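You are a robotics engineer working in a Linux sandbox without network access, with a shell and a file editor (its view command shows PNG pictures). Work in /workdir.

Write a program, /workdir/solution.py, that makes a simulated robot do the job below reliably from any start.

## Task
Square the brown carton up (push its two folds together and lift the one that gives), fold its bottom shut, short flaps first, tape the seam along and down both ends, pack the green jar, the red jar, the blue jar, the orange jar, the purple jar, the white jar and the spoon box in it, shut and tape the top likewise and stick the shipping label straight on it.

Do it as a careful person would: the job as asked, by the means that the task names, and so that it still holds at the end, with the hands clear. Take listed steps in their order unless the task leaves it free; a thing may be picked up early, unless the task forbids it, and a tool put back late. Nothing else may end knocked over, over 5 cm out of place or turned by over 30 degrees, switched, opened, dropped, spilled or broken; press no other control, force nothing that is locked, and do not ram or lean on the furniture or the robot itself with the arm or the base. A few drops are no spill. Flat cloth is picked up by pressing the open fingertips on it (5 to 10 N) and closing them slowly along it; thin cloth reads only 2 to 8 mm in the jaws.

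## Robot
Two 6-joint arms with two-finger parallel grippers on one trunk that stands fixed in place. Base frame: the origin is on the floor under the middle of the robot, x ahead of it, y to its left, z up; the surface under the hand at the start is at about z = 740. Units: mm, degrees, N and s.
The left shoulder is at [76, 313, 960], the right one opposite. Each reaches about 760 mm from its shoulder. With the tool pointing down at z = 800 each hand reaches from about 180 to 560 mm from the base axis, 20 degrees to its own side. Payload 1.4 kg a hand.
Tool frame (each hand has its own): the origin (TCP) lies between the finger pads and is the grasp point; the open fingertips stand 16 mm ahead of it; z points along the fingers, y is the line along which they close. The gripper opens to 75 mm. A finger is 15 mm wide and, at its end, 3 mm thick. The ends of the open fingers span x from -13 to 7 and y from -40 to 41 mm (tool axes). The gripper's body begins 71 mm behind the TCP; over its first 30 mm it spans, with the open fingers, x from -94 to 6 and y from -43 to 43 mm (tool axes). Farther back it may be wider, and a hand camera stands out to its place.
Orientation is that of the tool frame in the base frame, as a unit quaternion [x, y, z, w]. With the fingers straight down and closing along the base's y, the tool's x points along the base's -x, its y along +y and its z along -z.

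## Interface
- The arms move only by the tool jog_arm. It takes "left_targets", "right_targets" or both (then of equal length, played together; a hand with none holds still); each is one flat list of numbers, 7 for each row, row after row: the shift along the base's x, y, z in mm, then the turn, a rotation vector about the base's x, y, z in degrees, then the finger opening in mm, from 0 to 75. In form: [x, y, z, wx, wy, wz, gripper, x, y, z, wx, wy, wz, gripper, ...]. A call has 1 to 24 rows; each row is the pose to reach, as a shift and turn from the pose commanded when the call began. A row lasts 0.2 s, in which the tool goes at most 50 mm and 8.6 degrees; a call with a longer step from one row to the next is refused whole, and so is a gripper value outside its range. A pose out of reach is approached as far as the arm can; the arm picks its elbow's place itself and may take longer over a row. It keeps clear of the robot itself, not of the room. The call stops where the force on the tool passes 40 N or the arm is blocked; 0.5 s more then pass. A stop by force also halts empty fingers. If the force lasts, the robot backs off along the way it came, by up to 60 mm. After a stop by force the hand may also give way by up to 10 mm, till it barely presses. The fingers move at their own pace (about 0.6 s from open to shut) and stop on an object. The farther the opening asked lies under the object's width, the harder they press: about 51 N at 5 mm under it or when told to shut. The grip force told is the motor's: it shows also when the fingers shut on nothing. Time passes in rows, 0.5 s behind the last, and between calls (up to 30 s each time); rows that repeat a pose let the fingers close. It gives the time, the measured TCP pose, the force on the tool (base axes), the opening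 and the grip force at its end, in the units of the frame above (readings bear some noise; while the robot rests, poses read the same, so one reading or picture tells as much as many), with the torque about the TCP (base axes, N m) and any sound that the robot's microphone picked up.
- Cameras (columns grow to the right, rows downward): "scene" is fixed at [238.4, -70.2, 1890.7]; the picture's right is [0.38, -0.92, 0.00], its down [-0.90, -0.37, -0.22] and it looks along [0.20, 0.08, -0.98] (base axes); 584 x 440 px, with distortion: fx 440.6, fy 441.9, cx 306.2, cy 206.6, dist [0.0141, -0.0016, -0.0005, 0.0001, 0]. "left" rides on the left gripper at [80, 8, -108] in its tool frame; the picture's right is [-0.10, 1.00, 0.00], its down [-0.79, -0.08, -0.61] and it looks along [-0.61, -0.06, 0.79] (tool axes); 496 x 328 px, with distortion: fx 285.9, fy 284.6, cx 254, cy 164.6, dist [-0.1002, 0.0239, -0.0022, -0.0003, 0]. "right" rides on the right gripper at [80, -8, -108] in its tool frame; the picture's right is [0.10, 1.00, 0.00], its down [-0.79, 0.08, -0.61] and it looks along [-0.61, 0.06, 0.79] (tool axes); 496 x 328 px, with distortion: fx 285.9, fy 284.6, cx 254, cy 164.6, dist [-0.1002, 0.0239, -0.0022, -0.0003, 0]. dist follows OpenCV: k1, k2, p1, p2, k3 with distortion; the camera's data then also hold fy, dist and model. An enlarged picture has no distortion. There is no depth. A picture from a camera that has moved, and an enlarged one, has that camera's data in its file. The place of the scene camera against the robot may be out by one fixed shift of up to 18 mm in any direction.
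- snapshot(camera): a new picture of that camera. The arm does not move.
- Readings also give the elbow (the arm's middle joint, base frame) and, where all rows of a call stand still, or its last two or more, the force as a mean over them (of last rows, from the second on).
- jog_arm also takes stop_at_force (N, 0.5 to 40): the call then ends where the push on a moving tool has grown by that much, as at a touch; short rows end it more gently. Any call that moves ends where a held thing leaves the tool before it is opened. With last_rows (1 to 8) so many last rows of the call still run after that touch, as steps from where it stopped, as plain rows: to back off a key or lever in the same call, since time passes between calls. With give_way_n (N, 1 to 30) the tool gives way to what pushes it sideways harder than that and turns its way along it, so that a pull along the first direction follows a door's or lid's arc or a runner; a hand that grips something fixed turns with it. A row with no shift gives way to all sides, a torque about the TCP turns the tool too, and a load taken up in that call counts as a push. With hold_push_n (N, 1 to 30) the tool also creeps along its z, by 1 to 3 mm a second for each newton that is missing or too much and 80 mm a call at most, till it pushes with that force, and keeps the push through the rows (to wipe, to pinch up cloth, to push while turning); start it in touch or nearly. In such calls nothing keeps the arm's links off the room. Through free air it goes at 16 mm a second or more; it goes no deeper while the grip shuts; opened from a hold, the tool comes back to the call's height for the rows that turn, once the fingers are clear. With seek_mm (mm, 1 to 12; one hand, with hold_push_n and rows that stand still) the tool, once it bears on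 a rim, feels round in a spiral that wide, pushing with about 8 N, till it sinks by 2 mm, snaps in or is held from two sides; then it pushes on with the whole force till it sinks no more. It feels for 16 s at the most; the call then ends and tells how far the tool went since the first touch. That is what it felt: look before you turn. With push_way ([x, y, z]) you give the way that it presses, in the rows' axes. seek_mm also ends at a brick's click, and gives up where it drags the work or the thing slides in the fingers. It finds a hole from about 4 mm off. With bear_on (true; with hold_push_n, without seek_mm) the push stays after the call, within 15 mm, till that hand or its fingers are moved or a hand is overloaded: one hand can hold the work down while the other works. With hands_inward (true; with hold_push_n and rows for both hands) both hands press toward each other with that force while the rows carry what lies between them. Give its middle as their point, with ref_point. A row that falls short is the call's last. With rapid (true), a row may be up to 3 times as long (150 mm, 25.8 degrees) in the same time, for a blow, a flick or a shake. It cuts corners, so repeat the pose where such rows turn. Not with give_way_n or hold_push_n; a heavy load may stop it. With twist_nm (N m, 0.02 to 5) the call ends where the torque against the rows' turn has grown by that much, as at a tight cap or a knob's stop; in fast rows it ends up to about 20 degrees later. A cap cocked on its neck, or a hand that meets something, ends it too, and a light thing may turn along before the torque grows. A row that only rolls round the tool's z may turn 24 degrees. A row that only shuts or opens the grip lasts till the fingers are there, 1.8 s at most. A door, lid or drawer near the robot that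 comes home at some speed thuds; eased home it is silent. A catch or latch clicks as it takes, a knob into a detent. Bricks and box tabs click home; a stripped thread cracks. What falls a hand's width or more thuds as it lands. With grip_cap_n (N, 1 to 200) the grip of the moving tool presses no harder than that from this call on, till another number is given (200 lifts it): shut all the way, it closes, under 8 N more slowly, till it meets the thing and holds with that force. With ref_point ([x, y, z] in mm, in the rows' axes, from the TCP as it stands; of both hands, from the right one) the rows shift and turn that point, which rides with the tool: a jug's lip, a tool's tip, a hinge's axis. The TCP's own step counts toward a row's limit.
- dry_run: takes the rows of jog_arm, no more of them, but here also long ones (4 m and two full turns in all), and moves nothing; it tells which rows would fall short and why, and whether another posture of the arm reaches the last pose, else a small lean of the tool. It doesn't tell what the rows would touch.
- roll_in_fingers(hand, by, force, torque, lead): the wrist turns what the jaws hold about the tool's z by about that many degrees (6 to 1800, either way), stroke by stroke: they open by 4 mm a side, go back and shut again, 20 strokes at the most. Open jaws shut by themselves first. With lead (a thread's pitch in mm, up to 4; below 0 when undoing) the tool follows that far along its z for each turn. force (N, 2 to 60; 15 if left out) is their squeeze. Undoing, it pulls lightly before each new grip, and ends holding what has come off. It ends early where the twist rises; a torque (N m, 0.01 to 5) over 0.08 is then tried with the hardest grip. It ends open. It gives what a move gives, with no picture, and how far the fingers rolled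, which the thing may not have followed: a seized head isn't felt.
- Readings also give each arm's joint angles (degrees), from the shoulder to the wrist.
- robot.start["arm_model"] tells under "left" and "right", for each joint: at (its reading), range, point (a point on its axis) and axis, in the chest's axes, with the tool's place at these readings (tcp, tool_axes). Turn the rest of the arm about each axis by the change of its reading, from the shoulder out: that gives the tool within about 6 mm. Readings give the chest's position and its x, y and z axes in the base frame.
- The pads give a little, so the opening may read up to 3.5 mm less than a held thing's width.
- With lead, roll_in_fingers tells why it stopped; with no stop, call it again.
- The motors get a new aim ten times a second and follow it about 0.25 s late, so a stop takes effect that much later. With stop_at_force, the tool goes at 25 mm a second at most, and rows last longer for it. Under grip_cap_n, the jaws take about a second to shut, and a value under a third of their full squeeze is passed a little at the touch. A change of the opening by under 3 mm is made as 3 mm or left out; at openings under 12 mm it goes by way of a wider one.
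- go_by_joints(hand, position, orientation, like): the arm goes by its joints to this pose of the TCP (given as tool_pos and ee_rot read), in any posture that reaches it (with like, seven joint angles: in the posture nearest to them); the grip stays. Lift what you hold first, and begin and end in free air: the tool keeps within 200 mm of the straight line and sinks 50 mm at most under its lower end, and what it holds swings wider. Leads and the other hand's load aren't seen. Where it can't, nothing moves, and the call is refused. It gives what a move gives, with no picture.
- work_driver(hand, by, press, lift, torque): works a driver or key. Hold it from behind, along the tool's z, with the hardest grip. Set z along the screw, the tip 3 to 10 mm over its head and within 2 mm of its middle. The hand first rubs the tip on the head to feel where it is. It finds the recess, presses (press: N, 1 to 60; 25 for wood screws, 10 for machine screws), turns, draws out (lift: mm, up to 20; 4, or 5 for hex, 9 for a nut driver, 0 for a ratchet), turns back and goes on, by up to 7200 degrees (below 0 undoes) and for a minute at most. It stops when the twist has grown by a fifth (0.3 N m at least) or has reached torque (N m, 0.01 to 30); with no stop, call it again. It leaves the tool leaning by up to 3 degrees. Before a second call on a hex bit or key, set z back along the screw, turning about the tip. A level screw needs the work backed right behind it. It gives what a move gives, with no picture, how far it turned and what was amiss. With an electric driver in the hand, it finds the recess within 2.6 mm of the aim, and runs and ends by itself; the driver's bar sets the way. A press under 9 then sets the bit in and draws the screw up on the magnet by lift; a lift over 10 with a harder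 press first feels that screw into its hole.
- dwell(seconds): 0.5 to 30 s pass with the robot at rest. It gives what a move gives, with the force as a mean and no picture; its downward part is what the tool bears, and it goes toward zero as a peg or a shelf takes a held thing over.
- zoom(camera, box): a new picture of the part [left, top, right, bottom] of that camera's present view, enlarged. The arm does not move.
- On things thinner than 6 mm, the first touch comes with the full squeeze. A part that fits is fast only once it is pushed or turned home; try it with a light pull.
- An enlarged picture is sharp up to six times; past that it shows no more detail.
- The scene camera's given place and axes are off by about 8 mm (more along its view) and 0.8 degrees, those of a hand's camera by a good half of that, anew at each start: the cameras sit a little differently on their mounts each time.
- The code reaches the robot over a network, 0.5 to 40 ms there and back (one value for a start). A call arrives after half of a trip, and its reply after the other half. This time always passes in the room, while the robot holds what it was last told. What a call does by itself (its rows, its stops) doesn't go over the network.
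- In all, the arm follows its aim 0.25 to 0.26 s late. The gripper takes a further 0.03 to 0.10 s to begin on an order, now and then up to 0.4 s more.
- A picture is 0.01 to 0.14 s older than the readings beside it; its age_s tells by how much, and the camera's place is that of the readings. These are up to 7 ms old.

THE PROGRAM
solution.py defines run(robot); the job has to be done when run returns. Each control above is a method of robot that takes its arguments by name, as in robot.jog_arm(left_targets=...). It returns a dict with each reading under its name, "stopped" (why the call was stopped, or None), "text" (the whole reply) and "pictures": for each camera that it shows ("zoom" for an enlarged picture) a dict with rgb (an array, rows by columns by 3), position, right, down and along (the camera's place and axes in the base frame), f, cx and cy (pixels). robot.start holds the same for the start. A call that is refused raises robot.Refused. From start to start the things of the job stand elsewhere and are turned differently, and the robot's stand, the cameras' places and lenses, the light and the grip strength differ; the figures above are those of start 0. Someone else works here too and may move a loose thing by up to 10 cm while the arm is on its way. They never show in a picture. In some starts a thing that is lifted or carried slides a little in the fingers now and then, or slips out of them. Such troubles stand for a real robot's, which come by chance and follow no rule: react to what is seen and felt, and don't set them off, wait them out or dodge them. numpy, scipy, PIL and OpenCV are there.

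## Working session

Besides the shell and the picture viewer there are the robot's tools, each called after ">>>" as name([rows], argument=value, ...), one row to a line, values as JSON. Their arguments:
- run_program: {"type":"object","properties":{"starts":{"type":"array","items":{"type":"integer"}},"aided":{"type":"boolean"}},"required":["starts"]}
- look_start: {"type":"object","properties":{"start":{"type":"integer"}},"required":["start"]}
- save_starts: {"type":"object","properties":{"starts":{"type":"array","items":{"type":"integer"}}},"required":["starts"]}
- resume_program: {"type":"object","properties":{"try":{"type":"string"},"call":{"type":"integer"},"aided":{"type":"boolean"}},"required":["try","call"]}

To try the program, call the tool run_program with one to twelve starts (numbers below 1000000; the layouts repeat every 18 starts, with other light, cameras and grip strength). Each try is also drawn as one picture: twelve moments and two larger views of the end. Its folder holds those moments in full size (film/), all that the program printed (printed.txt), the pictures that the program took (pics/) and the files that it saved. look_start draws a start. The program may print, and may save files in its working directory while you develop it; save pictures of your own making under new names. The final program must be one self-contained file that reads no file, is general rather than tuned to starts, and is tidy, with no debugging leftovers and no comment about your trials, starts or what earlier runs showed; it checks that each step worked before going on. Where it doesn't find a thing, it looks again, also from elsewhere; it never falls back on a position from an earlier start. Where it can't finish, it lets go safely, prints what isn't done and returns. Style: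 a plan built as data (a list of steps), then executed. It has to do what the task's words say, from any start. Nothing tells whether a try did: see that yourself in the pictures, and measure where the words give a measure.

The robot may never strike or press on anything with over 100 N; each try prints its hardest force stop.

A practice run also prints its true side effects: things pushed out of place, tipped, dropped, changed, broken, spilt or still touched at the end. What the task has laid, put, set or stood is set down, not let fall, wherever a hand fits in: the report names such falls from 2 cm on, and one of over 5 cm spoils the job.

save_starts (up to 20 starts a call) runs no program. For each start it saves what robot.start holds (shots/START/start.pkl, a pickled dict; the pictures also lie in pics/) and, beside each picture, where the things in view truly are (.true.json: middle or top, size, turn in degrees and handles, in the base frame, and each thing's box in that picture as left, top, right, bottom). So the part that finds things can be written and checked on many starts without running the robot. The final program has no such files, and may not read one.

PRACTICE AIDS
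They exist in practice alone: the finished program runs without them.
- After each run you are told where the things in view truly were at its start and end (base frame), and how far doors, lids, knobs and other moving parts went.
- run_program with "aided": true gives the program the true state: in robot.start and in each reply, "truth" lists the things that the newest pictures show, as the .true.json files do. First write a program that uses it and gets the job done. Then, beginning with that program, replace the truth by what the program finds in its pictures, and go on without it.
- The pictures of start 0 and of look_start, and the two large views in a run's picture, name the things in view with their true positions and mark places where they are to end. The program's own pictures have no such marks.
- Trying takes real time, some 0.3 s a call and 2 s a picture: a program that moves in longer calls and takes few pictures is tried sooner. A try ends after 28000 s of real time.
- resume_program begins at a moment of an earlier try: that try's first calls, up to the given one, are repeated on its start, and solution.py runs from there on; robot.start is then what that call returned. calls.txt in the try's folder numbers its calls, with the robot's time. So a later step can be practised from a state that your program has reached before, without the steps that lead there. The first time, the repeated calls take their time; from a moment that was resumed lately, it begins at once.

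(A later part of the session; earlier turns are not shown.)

```bash
cd /workdir; cat src/m_fold.py
```

```text
# ---------------------------------------------------------------------------------------------
# Squaring, turning and folding the carton
# ---------------------------------------------------------------------------------------------

# Stages of squaring: opening angle, squeezing force, slide to the right, lift of the left fold.
SQUEEZE = ((2, 0, 0, 0), (2, 19, 0, 0), (8, 19, 0, 0), (16, 17, 0, 0), (30, 13, 0, 0), (40, 9, 0, 4),
           (50, 7, 0, 14), (60, 5.5, 0, 26), (70, 4.5, 60, 28), (80, 4, 130, 28), (90, 3.5, 130, 16),
           (100, 3, 130, 5))
CAGE = 34
PRESS_SPOTS = (-100, -85, -70, -57, -33, -17, 0, 17, 33, 57, 70, 85, 100)


def inset(x):
    """How far the edge of the flat sleeve stands back at this place: the flaps are narrower."""
    return CARD * (np.abs(x) > LONG_WALL / 2)


def cage_point(angle, lean):
    """Where the lower fingertip goes: on the fold at first, later with the corner between the jaws."""
    share = np.clip((angle - 30) / 40, 0, 1)
    rise = 0.7 + share * (CARD - CAGE * sin(lean) - 0.7)
    steep = np.maximum(angle, 70)
    return right_fold(angle) + vec(0, -share * (CARD + rise * cos(steep)) / sin(steep), rise)


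Squaring = namedtuple('Squaring', 'left left_contact right over rest')
CAGE_CONTACT = vec(-3, -CAGE / 2, TIP)


def plan_square(cell):
    """Ways for both hands to open the sleeve from where it stands and to over-fold it."""
    angle, _, slide, lift = np.array(SQUEEZE, float).T
    base, angle = cell.sleeve, np.maximum(angle, cell.opened)
    slide = slide * np.clip(at(inv(cell.flat), place(base))[1] / slide[-1] + 1, 0, 1)
    bases = base @ shift(0, -slide - LONG / 2, 0) @ rot(X, atan2(lift, LONG)) @ shift(0, LONG / 2, 0)
    rest, early = base @ shift(0, -slide[-1], 0), np.clip((60 - angle) / 30, 0, 1)

    c = choices(x=PRESS_SPOTS, lean=(24, 30), late=(36, 48), out=(0, 14), spin=(0, 25, 50))
    lean = c.lean + (c.late - c.lean) * np.clip((angle - 55) / 35, 0, 1)
    attitude = rot(X, -lean) @ rot(Y, -c.out) @ rot(Z, c.spin) @ DOWN
    tip_corners = vec(np.array([-5, -5, 6, 6]), np.array([-3, 3, -3, 3]), TIP)
    tips = along(attitude[:, :1], tip_corners)
    lead = np.exp(-tips[..., 1:2]) / np.exp(-tips[..., 1:2]).sum(1, keepdims=True)
    contact = (lead * tip_corners).sum(1, keepdims=True)
    height = np.maximum(2.8, 0.7 + along(attitude[:, :1], contact)[..., 2] - tips[..., 2].min(1, keepdims=True))
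    lefts = shift(at(bases, vec(c.x, LONG / 2 - inset(c.x) * early, height)) - place(base)) @ base
    lefts = cell.options('left', lefts @ attitude @ shift(-contact), 0, np.abs(c.x + 10) / 150 + (height - 2.8) / 3,
                         without=['carton'], touched=sleeve_solids(bases, angle))
    if not lefts:
        return -np.inf, None
    left, left_x = lefts[0], c.x[lefts[0].number, 0]

    c = choices(x=PRESS_SPOTS, lean=(16, 22), out=(0, 8, 16))
    attitude = rot(X, c.lean) @ rot(Y, -c.out) @ DOWN @ shift(-CAGE_CONTACT)
    rights = bases @ shift(cage_point(angle, c.lean) + vec(c.x, inset(c.x) * early, 0)) @ attitude
    overs = rest @ shift(cage_point(vec(100, 110, 120, 128, OVERFOLD), c.lean) + vec(c.x, 0, 0)) @ attitude
    joint, free = cell.room('right', rights, CAGE, without=['carton'])
    joint = np.minimum(joint, joint_room(cell.arms['right'].joints_for(overs)).min(-1))
    cost = np.abs(c.x - left_x) / 150 + np.abs(c.x + 10) / 300 + c.out / 100
    score, n = top(zip(merit(joint, free) - cost.ravel(), itertools.count()))
    return weakest(left.merit, score), Squaring(left.way, contact[left.number, 0], rights[n], overs[n], rest)


def square_up(cell):
    """Opens the flat sleeve, carries it clear of the goods and over-folds it so that it stays square."""
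    left, right, base = cell.arms['left'], cell.arms['right'], cell.sleeve
    ways = best(plan_square(cell))
    left.contact, right.contact = ways.left_contact, CAGE_CONTACT
    line = unit(at(ways.left, left.contact) - at(ways.right, right.contact)) * np.array(SQUEEZE)[:, 1:2]
    flat = cell.opened < 15

    def stand(away, up=(0, 0)):
        return {'left': Aim(shift(along(base, away * Y) + up[0] * Z) @ ways.left[0], 0),
                'right': Aim(shift(along(base, -away * Y) + up[1] * Z) @ ways.right[0], CAGE)}

    def squeeze(*stages, up=(0, 0)):
        cell.move(speed=14, hold=1,
                  left=[Aim(shift(up[0] * Z) @ ways.left[k], 0, -line[k]) for k in stages],
                  right=[Aim(shift(up[1] * Z) @ ways.right[k], CAGE, line[k]) for k in stages])
        cell.st(f'squeezed{stages}'); cell.ang()  #dbg
        return norm(at(left.pose, left.contact) - at(right.pose, right.contact))

    for hand, aim in stand(6 if flat else 20, (70, 70)).items():
        cell.travel(hand, aim.pose, aim.opening)
    for up in ((0, 0), (-0.5, -1.5), (0, 1.5), (1.5, 0), (1.5, 3), (0, -3)):
        cell.move(speed=18, hold=1, **stand(6 if flat else 20, up))
        cell.move(hold=1, **stand(-1.5, up))
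        if not flat:
            break
        if 'FAKE' in globals(): break  #dbg
        if squeeze(1, up=up) - squeeze(2, 3, 4, up=up) > 5:
            break
        squeeze(3, 2, 1, 0, up=up)
    else:
        raise Trouble('the sleeve did not open')
    cell.set_sleeve(base, 30)
    for stages in ((5, 6, 7), (8, 9), (10, 11)):
        squeeze(*stages)
    cell.set_sleeve(ways.rest, 90)
    cell.move(hold=1, right=Aim(None, CAGE, line[-1] - 3 * Z))
    cell.move(left=[Aim(shift(along(base, step)) @ ways.left[-1]) for step in ((0, 25, 30), (0, 100, 130))])
    cell.move(speed=14, right=[Aim(pose, CAGE, -Z) for pose in ways.over[1:]])
    cell.press('right', -Z, 7)
    cell.call('dwell', seconds=4)
    cell.st('over'); cell.ang()  #dbg
    cell.move(speed=14, right=[Aim(shift(0, 0, 3) @ pose) for pose in (*ways.over[-2::-1], ways.right[-2])]
              + [Aim(shift(along(base, (0, -25, 45))) @ ways.right[-2])])
    left.contact = right.contact = TIP * Z
    cell.go_home(*HANDS)


def carry_way(cell, goal):
    """The poses of a carried box, and of the frame in which the hands pinch it.

    A box that is tipped over is set on its edge and pivots the last part between the fingertips.
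    A packed one is too heavy for them and slides.
    """
    start, above, below = cell.box, extent(cell.upper), extent(cell.lower)
    outline = box_outline(above, below)
    tipping = wrap(atan2(*goal[2, 1:3]) - atan2(*start[2, 1:3]))
    pinch = shift(0, 0, (above - below) / 7 if abs(tipping) > 45 else (5 if cell.packed else 25) * start[2, 2])
    balance = atan2((goal @ pinch)[2, 3] - TABLE, (start @ pinch)[2, 3] - TABLE)
    pivots = tipping / 90 * (68 - balance) * np.linspace(1, 0, 4)
    landing = goal @ rot(X, -pivots)
    edge = outline[carried(landing[0], outline)[:, 2].argmin(), :3]
    landing = shift(at(goal, edge) - at(landing, edge)) @ landing
    flight = blend(start, landing[0], np.linspace(0, 1, 5))
    flight = shift(0, 0, TABLE + (0 if cell.packed else 18) - carried(flight, outline)[..., 2].min(-1)) @ flight
    boxes = np.array([start, *flight, *landing])
    return boxes, boxes @ pinch @ rot(X, np.r_[np.zeros(6), pivots - pivots[0]])


def hug_end(hand, way):
    """Which end wall of the box is this hand's: +1 or -1 along its x."""
    return 1 if (along(way[3], X) @ Y > 0) == (hand == 'left') else -1


def hug_options(cell, hand, boxes, pinches):
    """Ways for the edge of a hand's shut fingertips to press on its end wall all along a carry."""
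    end = hug_end(hand, boxes)
    c = choices(spin=range(0, 360, 10), tilt=(-56, -46, -32, 32, 46, 56))
    grasp = (shift(end * (LONG / 2 + CARD), 0, 0) @ rot(Y, -90 * end) @ rot(Z, c.spin) @ rot(X, c.tilt)
             @ shift(-1, -3 * np.sign(c.tilt), -TIP))
    off = shift(18 * end, 0, 0)
    poses = np.array([pinches[0] @ off, *pinches, pinches[-1] @ off]) @ grasp
    return cell.options(hand, poses, 0, without=['carton'],
                        touched=box_solids(np.array([boxes[0], *boxes, boxes[-1]]), cell.upper, cell.lower))


def plan_carry(cell, goal):
    """The merit of a carry, and the box's way with the best pair of grips."""
    boxes, pinches = carry_way(cell, goal)
    swept = carried(boxes, box_outline(extent(cell.upper), extent(cell.lower)))
    room = gap(swept, cell.solids('table', 'carton'))
    if (room[2:] < min(8, room[0] - 2)).any():
        return -np.inf, None
    score, grips = cell.pair(*(hug_options(cell, hand, boxes, pinches) for hand in HANDS))
    return score - max(0, 1 - room[2:].min() / 25), (boxes, grips)


def carry(cell, goal):
    """Takes the box between the fingertips of both hands to another pose on the table."""
    way, grips = best(plan_carry(cell, goal))
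    print('carry', I(place(goal)), I(heading(goal)), [grips[h].merit.round(2) for h in HANDS])  #dbg
    for hand in HANDS:
        cell.travel(hand, grips[hand].way[0], 0)
    squeeze = 9 if cell.packed else 7
    aims = {hand: [Aim(pose, 0, -squeeze * hug_end(hand, way) * along(box, X))
                   for pose, box in zip(grips[hand].way[1:], way)] for hand in HANDS}
    cell.move(speed=12, **{hand: [Aim(aims[hand][0].pose), aims[hand][0]] for hand in HANDS})
    for part in (slice(1, 3), slice(3, 6), slice(6, None)):
        cell.move(speed=18, hold=1, **{hand: aims[hand][part] for hand in HANDS})
        cell.st('carried'); cell.snap('scene'); cell.ang()  #dbg
    cell.move(speed=15, **{hand: [Aim(pose) for pose in grips[hand].way[-2:]] for hand in HANDS})
    cell.set_box(goal)
    cell.go_home(*HANDS)


def flap_ways(box, side, angles, offset=0, face=1, opening=0, radius=48, stances=None):
    """Ways for a fingertip to push one flap through these angles, and their costs; each begins off the flap.

    It pushes on the outer face (`face` 1) or the inner one (-1). Open fingers straddle the wall.
    """
    flaps = rot(X, -np.array([angles[0], *angles], float))
    c = stances or choices(spin=range(0, 360, 180 if opening else 30), lean=range(-30, 46, 15),
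                           tilt=range(-45, 46, 15), yaw=(0,))
    finger = vec(1, np.where(c.spin < 180, 1, -1), 1)
    edges = finger * (FINGER_EDGES + opening / 2 * Y)
    edges = edges if opening else np.concatenate([edges, edges * vec(1, -1, 1)], 1)
    skin = -CARD * (face > 0)
    poses = (shift(at(flaps, vec(offset, skin, radius))) @ rot(Z, c.yaw) @ rot(X, face * c.lean) @ rot(Y, c.tilt)
             @ rot(Z, c.spin) @ DOWN @ shift(-finger * vec(1, opening / 2, TIP)))
    local = at((inv(flaps) @ poses)[:, :, None], edges[:, None])
    sunk = np.where(local[..., 2] < FLAP, face * (local[..., 1] - skin), 0).max(-1)
    back = sunk + 16 * (np.arange(len(flaps)) == 0)
    cost = norm(vec(c.lean, c.tilt, c.yaw)).ravel() / 300 + sunk.max(-1) / 60
    return hinge(box, side) @ shift(-face * back[..., None] * along(flaps, Y)) @ poses, cost


def flap_options(cell, hand, poses, opening, cost, moving, own):
    """The feasible ones of such ways, with the flaps `moving` by them, the hand's `own` among these."""
    solids = box_solids(cell.box, [moving.get(side, angle) for side, angle in enumerate(cell.upper)])[:8]
    return cell.options(hand, poses, opening, cost, without=['carton'], pushed=[solids[side] for side in own],
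                        touched=[solid for side, solid in enumerate(solids) if side not in own])


def sides_by_hand(box, sides):
    """Which of two opposite flaps each hand takes."""
    left_first = place(hinge(box, sides[0]))[1] > place(hinge(box, sides[1]))[1]
    return dict(zip(HANDS, sides if left_first else sides[::-1]))


Fold = namedtuple('Fold', 'pair angles rest face opening radius')
OVERFOLD_SHORT = Fold(SHORT_FLAPS, (0, 15, 30, 50, 70, 90, 110, 130, 145, 160), 88, 1, 62, 46)
SHUT_LONG = Fold(LONG_FLAPS, (0, 8, 16, 25, 38, 52, 64, 77, 90), 51, 1, 0, 62)
SPREAD_SHORT = Fold(SHORT_FLAPS, (0, -15, -35, -55, -75, -95), -50, -1, 0, 55)
RAISE_SHORT = Fold(SHORT_FLAPS, (-54, -35, -15, 5, 22, 40), 6, 1, 0, 55)


def plan_flaps(cell, fold):
    """Ways for both hands to push two opposite flaps at once, in line with each other."""
    moving, plans = {side: np.array([fold.angles[0], *fold.angles]) for side in fold.pair}, []
    for offset in (0, -35, 35):
        options = {}
        for hand, side in sides_by_hand(cell.box, fold.pair).items():
            poses, cost = flap_ways(cell.box, side, fold.angles, offset if side < 2 else -offset,
                                    fold.face, fold.opening, fold.radius)
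            options[hand] = flap_options(cell, hand, poses, fold.opening, cost, moving, [side])
        score, ways = cell.pair(**options)
        plans.append((score - abs(offset) / 300, ways))
        if score > GOOD:
            break
    return top(plans)


def flap_aims(cell, side, poses, angles):
    """The aims that take a flap through these angles; a crease resists evenly once it yields."""
    angles, rest, crease = np.array(angles, float), cell.upper[side], hinge(cell.box, side)
    radius = norm(at(inv(crease) @ poses[-1], TIP * Z)[1:])
    bent = np.clip((angles - rest) / (13 + abs(rest) / 2), -1, 1)
    pushes = CREASE_TORQUE * (LONG if side in LONG_FLAPS else SHORT) / radius * bent
    pushes[-1] += 4 * (side in LONG_FLAPS)
    normals = along(crease @ rot(X, -angles), Y)
    return [Aim(pose, None, push * normal) for pose, push, normal in zip(poses, pushes, normals)]


def push_flaps(cell, fold):
    """Both hands push two opposite flaps and let them spring back; tells how far each hand stayed short.

    A flap that is well ahead of the other goes first and is held down, to keep the box in place.
    """
    sides, ways = sides_by_hand(cell.box, fold.pair), best(plan_flaps(cell, fold))
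    print('flaps', [ways[h].merit.round(2) for h in HANDS])  #dbg
    for hand in HANDS:
        cell.travel(hand, ways[hand].way[0], fold.opening)
    aims = {hand: flap_aims(cell, sides[hand], ways[hand].way[1:], fold.angles) for hand in HANDS}
    for hand in HANDS:
        if cell.upper[sides[hand]] > cell.upper[sides[OTHER[hand]]] + 30:
            cell.move(speed=14, **{hand: [*aims.pop(hand), Aim(None, None, -10 * Z)]})
            cell.st('anchor'); cell.snap('scene'); cell.ang()  #dbg
    cell.move(speed=12, hold=6, **aims)
    cell.st('pushed'); cell.snap('scene'); cell.ang()  #dbg
    short = [norm(at(cell.arms[hand].pose - ways[hand].way[-1], TIP * Z)) for hand in HANDS]
    back = [k + 1 for k, angle in enumerate(fold.angles) if fold.face * (angle - fold.rest) > -15][::-1]
    cell.move(speed=14, **{hand: [*map(Aim, ways[hand].way[back]), Aim(shift(0, 0, 60) @ ways[hand].way[back[-1]])]
                           for hand in HANDS})
    cell.set_box(upper=[fold.rest if side in fold.pair else angle for side, angle in enumerate(cell.upper)])
    cell.go_home(*HANDS)
    return short


# One hand can hold both short flaps: its fingertips on the far one, the roots of its fingers on the
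# near one. Stages of getting there: way from the near crease, height, and the hand's lean.
BRIDGING, BRIDGE_SPAN = ((110, 3, 30), (160, 3, 30), (162, -6, 42)), 118
FOLDING_SHORT, FOLDING_LONG = (15, 40, 65, 85, 96), SHUT_LONG.angles
TRAPPED = 6


def plan_tuck(cell):
    """Ways for one hand to bridge the short flaps, and for the other to help and then fold a long flap."""
    sides, plans = sides_by_hand(cell.box, SHORT_FLAPS), []
    angles = (cell.upper[0], *FOLDING_SHORT)
    folding = np.array([angles[0], *angles] + [97] * len(BRIDGING))
    way, height, lean = np.array(BRIDGING, float).T
    for hand, long in itertools.product(HANDS, LONG_FLAPS):
        helper, crease = OTHER[hand], hinge(cell.box, sides[hand])
        toward = np.sign(at(inv(crease), place(hinge(cell.box, long)))[0])
        c = choices(spin=(270,), lean=lean[:1], tilt=(0,), yaw=toward * np.array((-4, 0, 6, 12)))
        offset = -25 * toward - BRIDGE_SPAN * sin(c.yaw)
        poses, cost = flap_ways(cell.box, sides[hand], angles, offset, radius=55, stances=c)
        bridge = (crease @ shift(offset, way, CARD + height) @ rot(Z, c.yaw) @ rot(X, lean) @ rot(Z, c.spin)
                  @ DOWN @ shift(5, 0, -TIP))
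        moving = {side: folding for side in SHORT_FLAPS}
        bridges = flap_options(cell, hand, np.concatenate([poses, bridge], 1), 0, cost, moving, SHORT_FLAPS)
        poses, cost = flap_ways(cell.box, sides[helper], angles, -32 * toward, radius=45)
        holds = flap_options(cell, helper, poses[:, np.minimum(range(len(folding)), len(angles))], 0, cost,
                             moving, [sides[helper]])
        score, ways = cell.pair(**{hand: bridges, helper: holds})
        if ways:
            moving = {0: 90, 2: 90, long: np.array([0, *FOLDING_LONG])}
            poses, cost = flap_ways(cell.box, long, FOLDING_LONG, radius=64)
            still = cell.arms[hand].balls(ways[hand].way[-1], 0)
            apart = gap_between(arm_balls(helper, poses[:, :TRAPPED + 1:2], 0), still).min(-1)
            cost = cost + np.where(apart > 4, np.maximum(0, 1 - apart / 25), np.inf)
            plans += [(weakest(score, push.merit), (hand, long, ways, push))
                      for push in flap_options(cell, helper, poses, 0, cost, moving, [long])[:1]]
    return top(plans)


def tuck_flaps(cell):
    """Folds the short flaps over the goods and traps them under one long flap."""
    bridger, long, ways, push = best(plan_tuck(cell))
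    helper, angles = OTHER[bridger], (cell.upper[0], *FOLDING_SHORT)
    print('tuck', bridger, long, [w.merit.round(2) for w in (*ways.values(), push)])  #dbg
    for hand in HANDS:
        cell.travel(hand, ways[hand].way[0], 0)
    cell.move(speed=12, hold=1, **{hand: flap_aims(cell, side, ways[hand].way[1:], angles)
                                   for hand, side in sides_by_hand(cell.box, SHORT_FLAPS).items()})
    cell.st(); cell.snap('scene'); cell.ang()  #dbg
    cell.move(speed=12, hold=1, **{bridger: [Aim(pose, 0, -force * Z)
                                            for pose, force in zip(ways[bridger].way[-3:], (1, 1, 5))]})
    cell.st(); cell.snap('scene'); cell.ang()  #dbg
    cell.set_box(upper=(90, 0, 90, 0))
    cell.move(speed=14, **{helper: [Aim(None), Aim(shift(0, 0, 50) @ ways[helper].way[-1])]})
    cell.travel(helper, push.way[0])
    cell.st(); cell.snap('scene'); cell.ang()  #dbg
    aims = flap_aims(cell, long, push.way[1:], FOLDING_LONG)
    cell.move(speed=10, hold=1, **{helper: aims[:TRAPPED]})
    cell.st(); cell.snap('scene'); cell.ang()  #dbg
    cell.move(speed=14, **{bridger: [Aim(None), Aim(shift(0, 0, 100) @ ways[bridger].way[-1])]})
    cell.go_home(bridger)
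    cell.move(speed=10, hold=6, **{helper: aims[TRAPPED:]})
    cell.st(); cell.snap('scene'); cell.ang()  #dbg
    cell.move(speed=14, **{helper: [*map(Aim, push.way[:TRAPPED - 2:-1]), Aim(shift(0, 0, 60) @ push.way[TRAPPED])]})
    cell.set_box(upper=[90 if side in SHORT_FLAPS else 51 * (side == long) for side in range(4)])
    cell.go_home(helper)
```

```bash
cd /workdir; cat src/n_tape.py src/q_steps.py src/r_plan.py
```

```text
# ---------------------------------------------------------------------------------------------
# The tape gun. Its frame lies in the middle of the handle, x toward the roller, and z is up
# while it lies on the table.
# ---------------------------------------------------------------------------------------------

GUN_LEVEL, HANDLE_WIDTH = 29, 22
ROLLER, ROLLER_RADIUS = vec(235, -32, 0), 12.5
GUN_BALLS = np.array([(x, 0, 0, 17) for x in (-42, -15, 15, 45)]
                     + [(128.7 + 34 * cos(a), 28.3 + 34 * sin(a), z, 21) for a in range(0, 360, 45) for z in (-9, 9)]
                     + [(x, y, z, 10) for x, y in ((80, -15), (150, -22), (195, -25), (222, -15), (235, -32))
                        for z in (-19, 17)])
TAPE_DOWN, ROLLER_PUSH = 52, 7.5


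def gun_solids(gun):
    return [block(gun, (-58, -11, -GUN_LEVEL), (75, 11, 18)), drum(gun @ shift(128.7, 28.3, -GUN_LEVEL), 54, 60),
            block(gun, (150, -45, -GUN_LEVEL), (248, 10, 26))]


def gun_grasp(turned, lean, reach=30):
    """The tool's pose on the handle; `turned` puts the hand's camera on the roller's side."""
    return shift(reach, 0, -19) @ rot(Y, -np.asarray(lean)) @ rot(Z, 180 * turned) @ DOWN @ shift(0, 0, -TIP)


TAPE_GRASP, TURN_GRASP = gun_grasp(1, 20), gun_grasp(0, 0)


def gun_load(grasp):
    return Load('gun', grasp, 4.6, at(inv(grasp), (120, 12, 0)), carried(inv(grasp), GUN_BALLS))


def tape_way(seam):
    """Gun poses for a strip up one end, along the seam and down the other end, and the way it presses.

    `seam` lies on the middle of the shut flaps, x in the direction of travel.
    """
    end, r = LONG / 2 + CARD, ROLLER_RADIUS
    stations = [(-end - 25, -TAPE_DOWN, 180, 92), (-end, -TAPE_DOWN, 180, 92), (-end, -7, 180, 90),
                (-end, -7, 150, 90), (7 - end, 0, 120, 90), (7 - end, 0, 90, 90), (-55, 0, 90, 90),
                (-5, 0, 90, 88), (40, 0, 90, 68), (82, 0, 90, 50), (end - 7, 0, 90, 46), (end - 7, 0, 60, 44),
                (end, -7, 30, 42), (end, -7, 0, 40), (end, -TAPE_DOWN, 0, 40), (end + 8, -TAPE_DOWN, 0, 66),
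                (end + 35, -TAPE_DOWN + 10, 0, 66)]
    s, up, facing, raised = np.array(stations, float).T
    normal = vec(cos(facing), 0, sin(facing))
    guns = shift(vec(s, 0, up) + r * normal) @ rot(Y, 180 - raised) @ rot(X, -90) @ shift(-ROLLER)
    return seam @ guns, -along(seam, normal)


def gun_lifts(grasps):
    """Ways down onto the handle for these tool poses."""
    return shift(0, 0, vec(70, 35, 0)) @ grasps


def gun_access(cell, gun, grasp):
    """The merit of taking or laying the gun at this pose with this grasp."""
    room = gap(carried(gun, GUN_BALLS), cell.solids('table', 'gun'))
    joint, free = cell.room('right', gun_lifts(gun @ grasp)[None], 50, without=['gun'])
    return float(merit(joint[0], min(free[0], 2 * room)))


def plan_gun_turn(cell):
    """Where to lay the gun so that the hand can take it both ways round."""
    c = choices(turn=range(30, 100, 10), x=range(-90, 91, 30), y=range(-120, 61, 20))
    spots = cell.gun_home @ shift(c.x, c.y, 0) @ rot(Z, c.turn)
    room = gap(carried(spots[:, 0], GUN_BALLS), cell.solids('table', 'gun'))
    overhang = np.maximum(0, 50 - cell.inside_table(at(spots[:, 0], (128.7, 28.3, 0))))
    cost = 1 - np.clip(room / 30, 0, 1) + overhang / 20 + (np.hypot(c.x, c.y + 120) / 500 + c.turn / 400).ravel()
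    ways = np.concatenate([gun_lifts(spots @ grasp) for grasp in (TURN_GRASP, TAPE_GRASP)], 1)
    return top((option.merit, spots[option.number, 0]) for option in
               cell.options('right', ways, 50, np.where(room > 8, cost, np.inf), without=['gun']))


def take_gun(cell, grasp):
    arm = cell.arms['right']
    cell.travel('right', gun_lifts(cell.gun @ grasp)[0], 50)
    found = gun_search(cell)([take_view(cell, 'right')], cell.gun, 0)
    print('gun check', found.sure, I(place(found.pose) - place(cell.gun)))  #dbg
    expect(found.sure and norm(place(found.pose) - place(cell.gun)) < 10, 'the tape gun is no longer where it was')
    above, _, down = gun_lifts(cell.gun @ grasp)
    cell.move(speed=15, hold=1, right=Aim(down))
    expect(abs(cell.grip('right', 0) - HANDLE_WIDTH) < 5, 'the hand missed the tape gun')
    del cell.things['gun']
    arm.load = gun_load(grasp)
    cell.move(speed=12, right=[Aim(down), Aim(above)])


def lay_gun(cell, gun):
    arm = cell.arms['right']
    above, _, down = gun_lifts(gun @ arm.load.grasp)
    cell.travel('right', above)
    cell.move(speed=10, right=[Aim(shift(0, 0, 8) @ down), Aim(down)])
    arm.load = NO_LOAD
    cell.move(hold=1, right=Aim(down))
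    cell.grip('right', 50)
    cell.move(speed=20, right=Aim(above))
    cell.set_gun(gun)


def lid(box):
    """The frame in the middle of the shut upper flaps, x along the seam toward the left hand."""
    return box @ rot(Z, 90 * sides_by_hand(box, SHORT_FLAPS)['left']) @ shift(0, 0, LONG_WALL / 2 + CARD)


def lid_solid(seam):
    return block(seam, (-LONG / 2 - CARD, -SHORT / 2 - CARD, -LONG_WALL), (LONG / 2 + CARD, SHORT / 2 + CARD, 0))


# Fingertips coming down on the lid: their heights and, where each takes one of the long flaps,
# their opening and the force that the flaps need.
DESCENT, SPREAD, FLAP_SPRINGS = vec(75, 38, 25, 12, 0), vec(66, 66, 54, 46, 42), vec(0, 0, 4, 8, 11)


def press_options(cell, hand, seam, spots, opening, others):
    """Ways for fingertips to come down on one of these spots of the lid, clear of the balls `others`."""
    shut = not np.any(opening)
    c = choices(spot=range(len(spots)), spin=range(0, 360, 30 if shut else 180), lean=range(-60, 61, 15),
                tilt=range(-60, 61, 20) if shut else (0,))
    x, y = np.array(spots, float)[c.spot.astype(int)].transpose(2, 0, 1)
    poses = seam @ shift(x, y, DESCENT) @ rot(X, c.tilt) @ rot(Y, c.lean) @ rot(Z, c.spin) @ DOWN @ shift(-1, 0, -TIP)
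    nearest = spatial.cKDTree(others[..., :3].reshape(-1, 3))
    balls = arm_balls(hand, poses[:, ::4], np.max(opening))
    apart, which = nearest.query(balls[..., :3], 4)
    apart = (apart - others[..., 3].ravel()[which] - balls[..., 3:]).min((1, 2, 3))
    cost = np.hypot(c.lean, c.tilt).ravel() / 150 + np.where(apart > 10, np.maximum(0, 0.9 - apart / 35), np.inf)
    return cell.options(hand, poses, opening, cost, without=['carton'], touched=[lid_solid(seam)])


def bear_down(cell, hand, option, force, springs=(0, 0, 0, 0, 0)):
    """Comes down on the lid, which resists with the forces `springs` on the way, and stays there pressing."""
    cell.travel(hand, option.way[0], option.opening[0])
    aims = [Aim(pose, opening, -spring * Z) for pose, opening, spring in zip(option.way, option.opening, springs)]
    cell.move(speed=10, **{hand: [*aims, Aim(None, None, -0.8 * force * Z)]})
    cell.press(hand, -Z, force, most=8)
    cell.st('borne', [hand])  #dbg
    expect(norm(at(cell.arms[hand].pose - option.way[-1], TIP * Z)) < 18, f'the {hand} hand slid off the lid')


def let_up(cell, hand, sideways=0 * Z):
    pose = cell.arms[hand].aim
    cell.move(speed=12, **{hand: [Aim(None), Aim(shift(0, 0, 12) @ pose), Aim(shift(sideways + 60 * Z) @ pose)]})


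# The left hand holds the flaps shut up to this station, and the box still from that one on.
TACKED, CROSSED = 7, 9


def plan_tape(cell):
    """The merit of taping the box where it stands, and the left hand's two holds."""
    arm, seam = cell.arms['right'], lid(cell.box)
    guns, _ = tape_way(seam)
    poses = guns @ TAPE_GRASP
    balls = np.concatenate([arm_balls('right', poses, HANDLE_WIDTH), carried(guns, GUN_BALLS)], -2)
    joints = arm.joints_for(poses)
    score = merit(joint_room(joints).min(), min(gap(balls, cell.solids('carton', 'gun')).min(),
                                                arm.trunk_room(joints).min()))
    if np.isfinite(score):
        first = press_options(cell, 'left', seam, [(72, 0), (86, 0)], SPREAD, balls[:TACKED + 1])
        second = press_options(cell, 'left', seam, [(x, -55) for x in (-40, 20, 80)], 0, balls[CROSSED:])
        if first and second:
            return weakest(score, first[0].merit, second[0].merit), (first[0], second[0])
    return -np.inf, None


def tape(cell):
    """Runs a strip over the seam with the gun in the right hand, while the left holds the flaps down."""
    arm, seam = cell.arms['right'], lid(cell.box)
    first, second = best(plan_tape(cell))
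    print('tape', [o.merit.round(2) for o in (first, second)])  #dbg
    guns, presses = tape_way(seam)
    onward = np.cross(presses, along(seam, Y))
    forces = [0 * Z, *(ROLLER_PUSH * presses + 1.5 * onward)[1:-2], 4 * presses[-2], 0 * Z]
    aims = [Aim(gun @ TAPE_GRASP, None, force) for gun, force in zip(guns, forces)]
    bear_down(cell, 'left', first, 19, FLAP_SPRINGS)
    cell.snap('scene'); cell.ang()  #dbg
    cell.set_box(upper=SHUT)
    cell.travel('right', shift(0, 0, 40) @ aims[0].pose)
    arm.contact = at(inv(TAPE_GRASP), ROLLER)
    cell.move(speed=12, hold=1, right=[aims[0], Aim(aims[1].pose)])
    cell.move(speed=8, hold=4, right=aims[1])
    tape_rep(cell, seam, 1)  #dbg
    cell.move(speed=7, hold=1, right=aims[2:TACKED + 1])
    tape_rep(cell, seam, TACKED)  #dbg
    let_up(cell, 'left', along(seam, 40 * X))
    cell.go_home('left')
    cell.move(speed=9, hold=1, right=aims[TACKED + 1:CROSSED + 1])
    tape_rep(cell, seam, CROSSED)  #dbg
    bear_down(cell, 'left', second, 16)
    cell.move(speed=8, hold=1, right=aims[CROSSED + 1:-2])
    tape_rep(cell, seam, 'down')  #dbg
    cell.move(speed=8, hold=1, right=aims[-2:])
    tape_rep(cell, seam, 'cut')  #dbg
    arm.contact = TIP * Z
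    let_up(cell, 'left')
    cell.go_home('left')
    cell.move(speed=15, right=Aim(shift(0, 0, 110) @ arm.aim))


# ---------------------------------------------------------------------------------------------
# Making room. What a step needs is told by a function that gives its merit in a supposed cell.
# ---------------------------------------------------------------------------------------------

Stand = namedtuple('Stand', 'x y yaw suits')


def loose(cell):
    """The goods that still stand on the table, the nearest to the work first."""
    return sorted(set(ITEMS) - set(cell.packed), key=lambda name: norm(place(cell.items[name]) - WORK))


def make_room(cell, suits):
    """Sets those goods aside that stand in the way of a step."""
    away = loose(cell)
    wanted = min(FAIR, suits(cell.supposed(away)) - 0.3)
    expect(np.isfinite(wanted), 'there is no room for the hands')
    if suits(cell) >= wanted:
        return
    for name in away[::-1]:
        if suits(cell.supposed(set(away) - {name})) >= wanted:
            away.remove(name)

    def harmless(pose):
        then = cell.supposed(away)
        then.set_item(name, pose)
        return suits(then) >= wanted

    while away:
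        name = away.pop()
        find_item(cell, name)
        move_item(cell, name, harmless)


def box_spots(cell, stand, tipping):
    """Free poses for the box, tipped by this angle, and their costs: the nearest to the wished stand first."""
    attitude = rot(X, tipping) @ rot(Z, -heading(cell.box)) @ shift(-place(cell.box)) @ cell.box
    outline = carried(attitude, box_outline(extent(cell.upper), extent(cell.lower)))
    c = choices(x=range(300, 541, 20), y=range(-160, 161, 20), yaw=stand.yaw + np.arange(-24, 25, 8))
    spots = on_table(c.x, c.y, c.yaw)[:, 0] @ shift(0, 0, -outline[:, 2].min())
    balls = carried(spots, outline[::2])
    room = gap(balls, cell.solids('table', 'carton'))
    costs = norm(vec(c.x - stand.x, c.y - stand.y, 4 * (c.yaw - stand.yaw)))[:, 0] / 400 + np.maximum(0, 0.6 - room / 80)
    order = [n for n in np.argsort(costs) if room[n] > 12 and cell.inside_table(balls[n]).min() > -45]
    return spots[order] @ attitude, costs[order]


def move_merit(cell, stand, spot):
    score = stand.suits(cell.supposed(box=spot))
    return weakest(score, plan_carry(cell, spot)[0]) if np.isfinite(score) else score


def plan_stand(cell, stand, tipping):
    """The best pose found for the box, among some that differ well from each other."""
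    (spots, costs), plans = box_spots(cell, stand, tipping), []
    while len(spots) and len(plans) < 24 and top(plans)[0] < GOOD - len(plans) / 20:
        plans.append((move_merit(cell, stand, spots[0]) - costs[0] / 2, spots[0]))
        other = norm(place(spots) - place(spots[0])) + 3 * norm(turn_between(spots, spots[0])) > 45
        spots, costs = spots[other], costs[other]
    return top(plans)


def stand_box(cell, stand, tipping=0):
    """Has the box stand, tipped by this angle, where a step can be done; moves goods aside if need be."""
    here = -np.inf if tipping else stand.suits(cell)
    if here > GOOD - 0.2:
        return
    score, spot = top([(here + 0.2, None), plan_stand(cell, stand, tipping)])
    if score < FAIR and loose(cell):
        bare = cell.supposed(loose(cell))
        better, spot = top([(score + 0.3, spot), plan_stand(bare, stand, tipping)])
        if better > score + 0.3:
            make_room(cell, lambda then: move_merit(then, stand, spot))
            score = better
    print('stand', round(here, 2), round(score, 2))  #dbg
    expect(np.isfinite(score), 'there is no room for the carton')
    if spot is not None:
        carry(cell, spot)
        find_box(cell)


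def tipping_merit(cell):
    """The merit of tipping the box over where it stands."""
    spots, _ = box_spots(cell, Stand(*place(cell.box)[:2], 90, None), 90)
    return plan_carry(cell, spots[0])[0] if len(spots) else -np.inf


def bottom_merit(cell):
    return weakest(plan_flaps(cell, OVERFOLD_SHORT)[0], plan_flaps(cell.supposed(upper=(90, 0, 90, 0)), SHUT_LONG)[0])


def packing_merit(cell):
    spread = cell.supposed(upper=(-50, 0, -50, 0))
    puts = [top((put.merit, None) for _, _, put in packing_ways(spread, name))[0] for name in ITEMS[1::2] + ITEMS[-1:]]
    return weakest(*puts, plan_flaps(cell, SPREAD_SHORT)[0], plan_flaps(spread, RAISE_SHORT)[0])


FOR_TIPPING = Stand(400, 0, 90, tipping_merit)
FOR_FOLDING = Stand(400, -10, 98, bottom_merit)
FOR_TAPING = Stand(430, -60, 133, lambda cell: plan_tape(cell)[0])
FOR_PACKING = Stand(400, 0, 98, packing_merit)
FOR_TUCKING = Stand(410, -30, 110, lambda cell: plan_tuck(cell)[0])
FOR_LABELLING = Stand(420, -20, 110, lambda cell: plan_label(cell)[0])


# ---------------------------------------------------------------------------------------------
# The steps. Each ends with a look that shows whether it worked, and can be taken up again.
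# ---------------------------------------------------------------------------------------------

def square(cell):
    find_sleeve(cell)
    if cell.opened < 80:
        make_room(cell, lambda then: plan_square(then)[0])
        square_up(cell)
        find_sleeve(cell)
    expect(cell.opened > 80, 'the carton is not square')
    cell.set_box(cell.sleeve @ shift(0, 0, SHORT / 2 + CARD) @ rot(Z, 90) @ rot(X, 90))


def turn_up(cell, bottom, stand):
    """Tips the box over, away from the robot, until its bottom or its top is up."""
    while cell.box[2, 2] < 0.5 or cell.bottom_up != bottom:
        last = cell.box[2, 2] < 0.5
        if not np.isfinite(plan_stand(cell.supposed(loose(cell)), stand if last else FOR_TIPPING, 90)[0]):
            stand_box(cell, FOR_TIPPING)
        stand_box(cell, stand if last else FOR_TIPPING, 90)


def fold_flaps(cell, fold):
    short = push_flaps(cell, fold)
    seen = find_box(cell)
    print('short', I(short), 'seen', I(seen))  #dbg


def fold_bottom(cell):
    stand_box(cell, FOR_FOLDING)
    fold_flaps(cell, OVERFOLD_SHORT)
    fold_flaps(cell, SHUT_LONG)


def tape_seam(cell):
    stand_box(cell, FOR_TAPING)
    find_gun(cell)
    if gun_access(cell, cell.gun, TAPE_GRASP) < 0.3:
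        spot = best(plan_gun_turn(cell))
        print('gun turn', plan_gun_turn(cell)[0], I(place(spot)), I(heading(spot)))  #dbg
        take_gun(cell, TURN_GRASP)
        lay_gun(cell, spot)
        find_gun(cell)
    take_gun(cell, TAPE_GRASP)
    tape(cell)
    lay_gun(cell, cell.gun)
    cell.go_home('right')
    seen = find_box(cell)
    print('seen', I(seen))  #dbg
    expect(min(seen[side] for side in LONG_FLAPS) > 75, 'the tape does not hold the flaps shut')


def spread_top(cell):
    stand_box(cell, FOR_PACKING)
    fold_flaps(cell, SPREAD_SHORT)


def pack(cell, name):
    find_item(cell, name)
    pack_item(cell, name)
    find_box(cell)


def tuck_top(cell):
    stand_box(cell, FOR_TUCKING)
    tuck_flaps(cell)
    seen = find_box(cell)
    print('seen', I(seen))  #dbg
    fold_flaps(cell, SHUT_LONG)


def label_box(cell):
    stand_box(cell, FOR_LABELLING)
    find_label(cell)
    stick_label(cell)
    find_box(cell)


def return_gun(cell):
    stand_box(cell, FOR_TIPPING._replace(suits=lambda then: 1 + gun_access(then, cell.gun_home, TURN_GRASP)))
    find_gun(cell)
    take_gun(cell, TURN_GRASP)
    lay_gun(cell, cell.gun_home)
    find_gun(cell)
    expect(norm(place(cell.gun - cell.gun_home)) < 20, 'the tape gun is not back in its place')


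# ---------------------------------------------------------------------------------------------
# The plan, and carrying it out
# ---------------------------------------------------------------------------------------------

Step = namedtuple('Step', 'name action arguments', defaults=((),))
PLAN = [
    Step('measure the arms against the carton and the board', calibrate),
    Step('find the things on the table', survey),
    Step('feel the height of the table', feel_table),
    Step('square the carton up', square),
    Step('stand it bottom up', turn_up, (True, FOR_FOLDING)),
    Step('fold the bottom shut', fold_bottom),
    Step('tape the bottom', tape_seam),
    Step('turn it right side up', turn_up, (False, FOR_PACKING)),
    Step('spread the short top flaps', spread_top),
    *(Step(f'pack the {name}', pack, (name,)) for name in ITEMS),
    Step('raise the short top flaps', fold_flaps, (RAISE_SHORT,)),
    Step('fold the top shut', tuck_top),
    Step('tape the top', tape_seam),
    Step('stick the label on', label_box),
    Step('put the tape gun back', return_gun),
]
TRIES = 3


def let_go(cell):
    """After trouble: sets down what the hands hold and takes them out of the way."""
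    for hand, arm in cell.arms.items():
        arm.accept()
        arm.contact = TIP * Z
    for hand, arm in cell.arms.items():
        cell.move(speed=12, **{hand: Aim(shift(0, 0, 30) @ arm.aim @ shift(0, 0, -15))})
    for hand, arm in cell.arms.items():
        if arm.load.name == 'gun':
            lay_gun(cell, cell.gun)
        arm.load = NO_LOAD
        cell.go_home(hand)


def attempt(cell, step):
    """Tries a step several times, and tells whether it worked."""
    for number in range(TRIES):
        try:
            if number and cell.box is not None:
                find_box(cell)
            step.action(cell, *step.arguments)
            return True
        except (Trouble, cell.robot.Refused) as trouble:
            print(f'{step.name}: {trouble}')
            cell.troubled()  #dbg
        try:
            let_go(cell)
        except (Trouble, cell.robot.Refused) as trouble:
            print(f'letting go: {trouble}')
    return False


def run(robot):
    cell = Cell(robot)
    for number, step in enumerate(PLAN):
        if not attempt(cell, step):
            print('Not done:', '; '.join(step.name for step in PLAN[number:]))
            return
    print('The carton is packed, taped and labelled.')
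```

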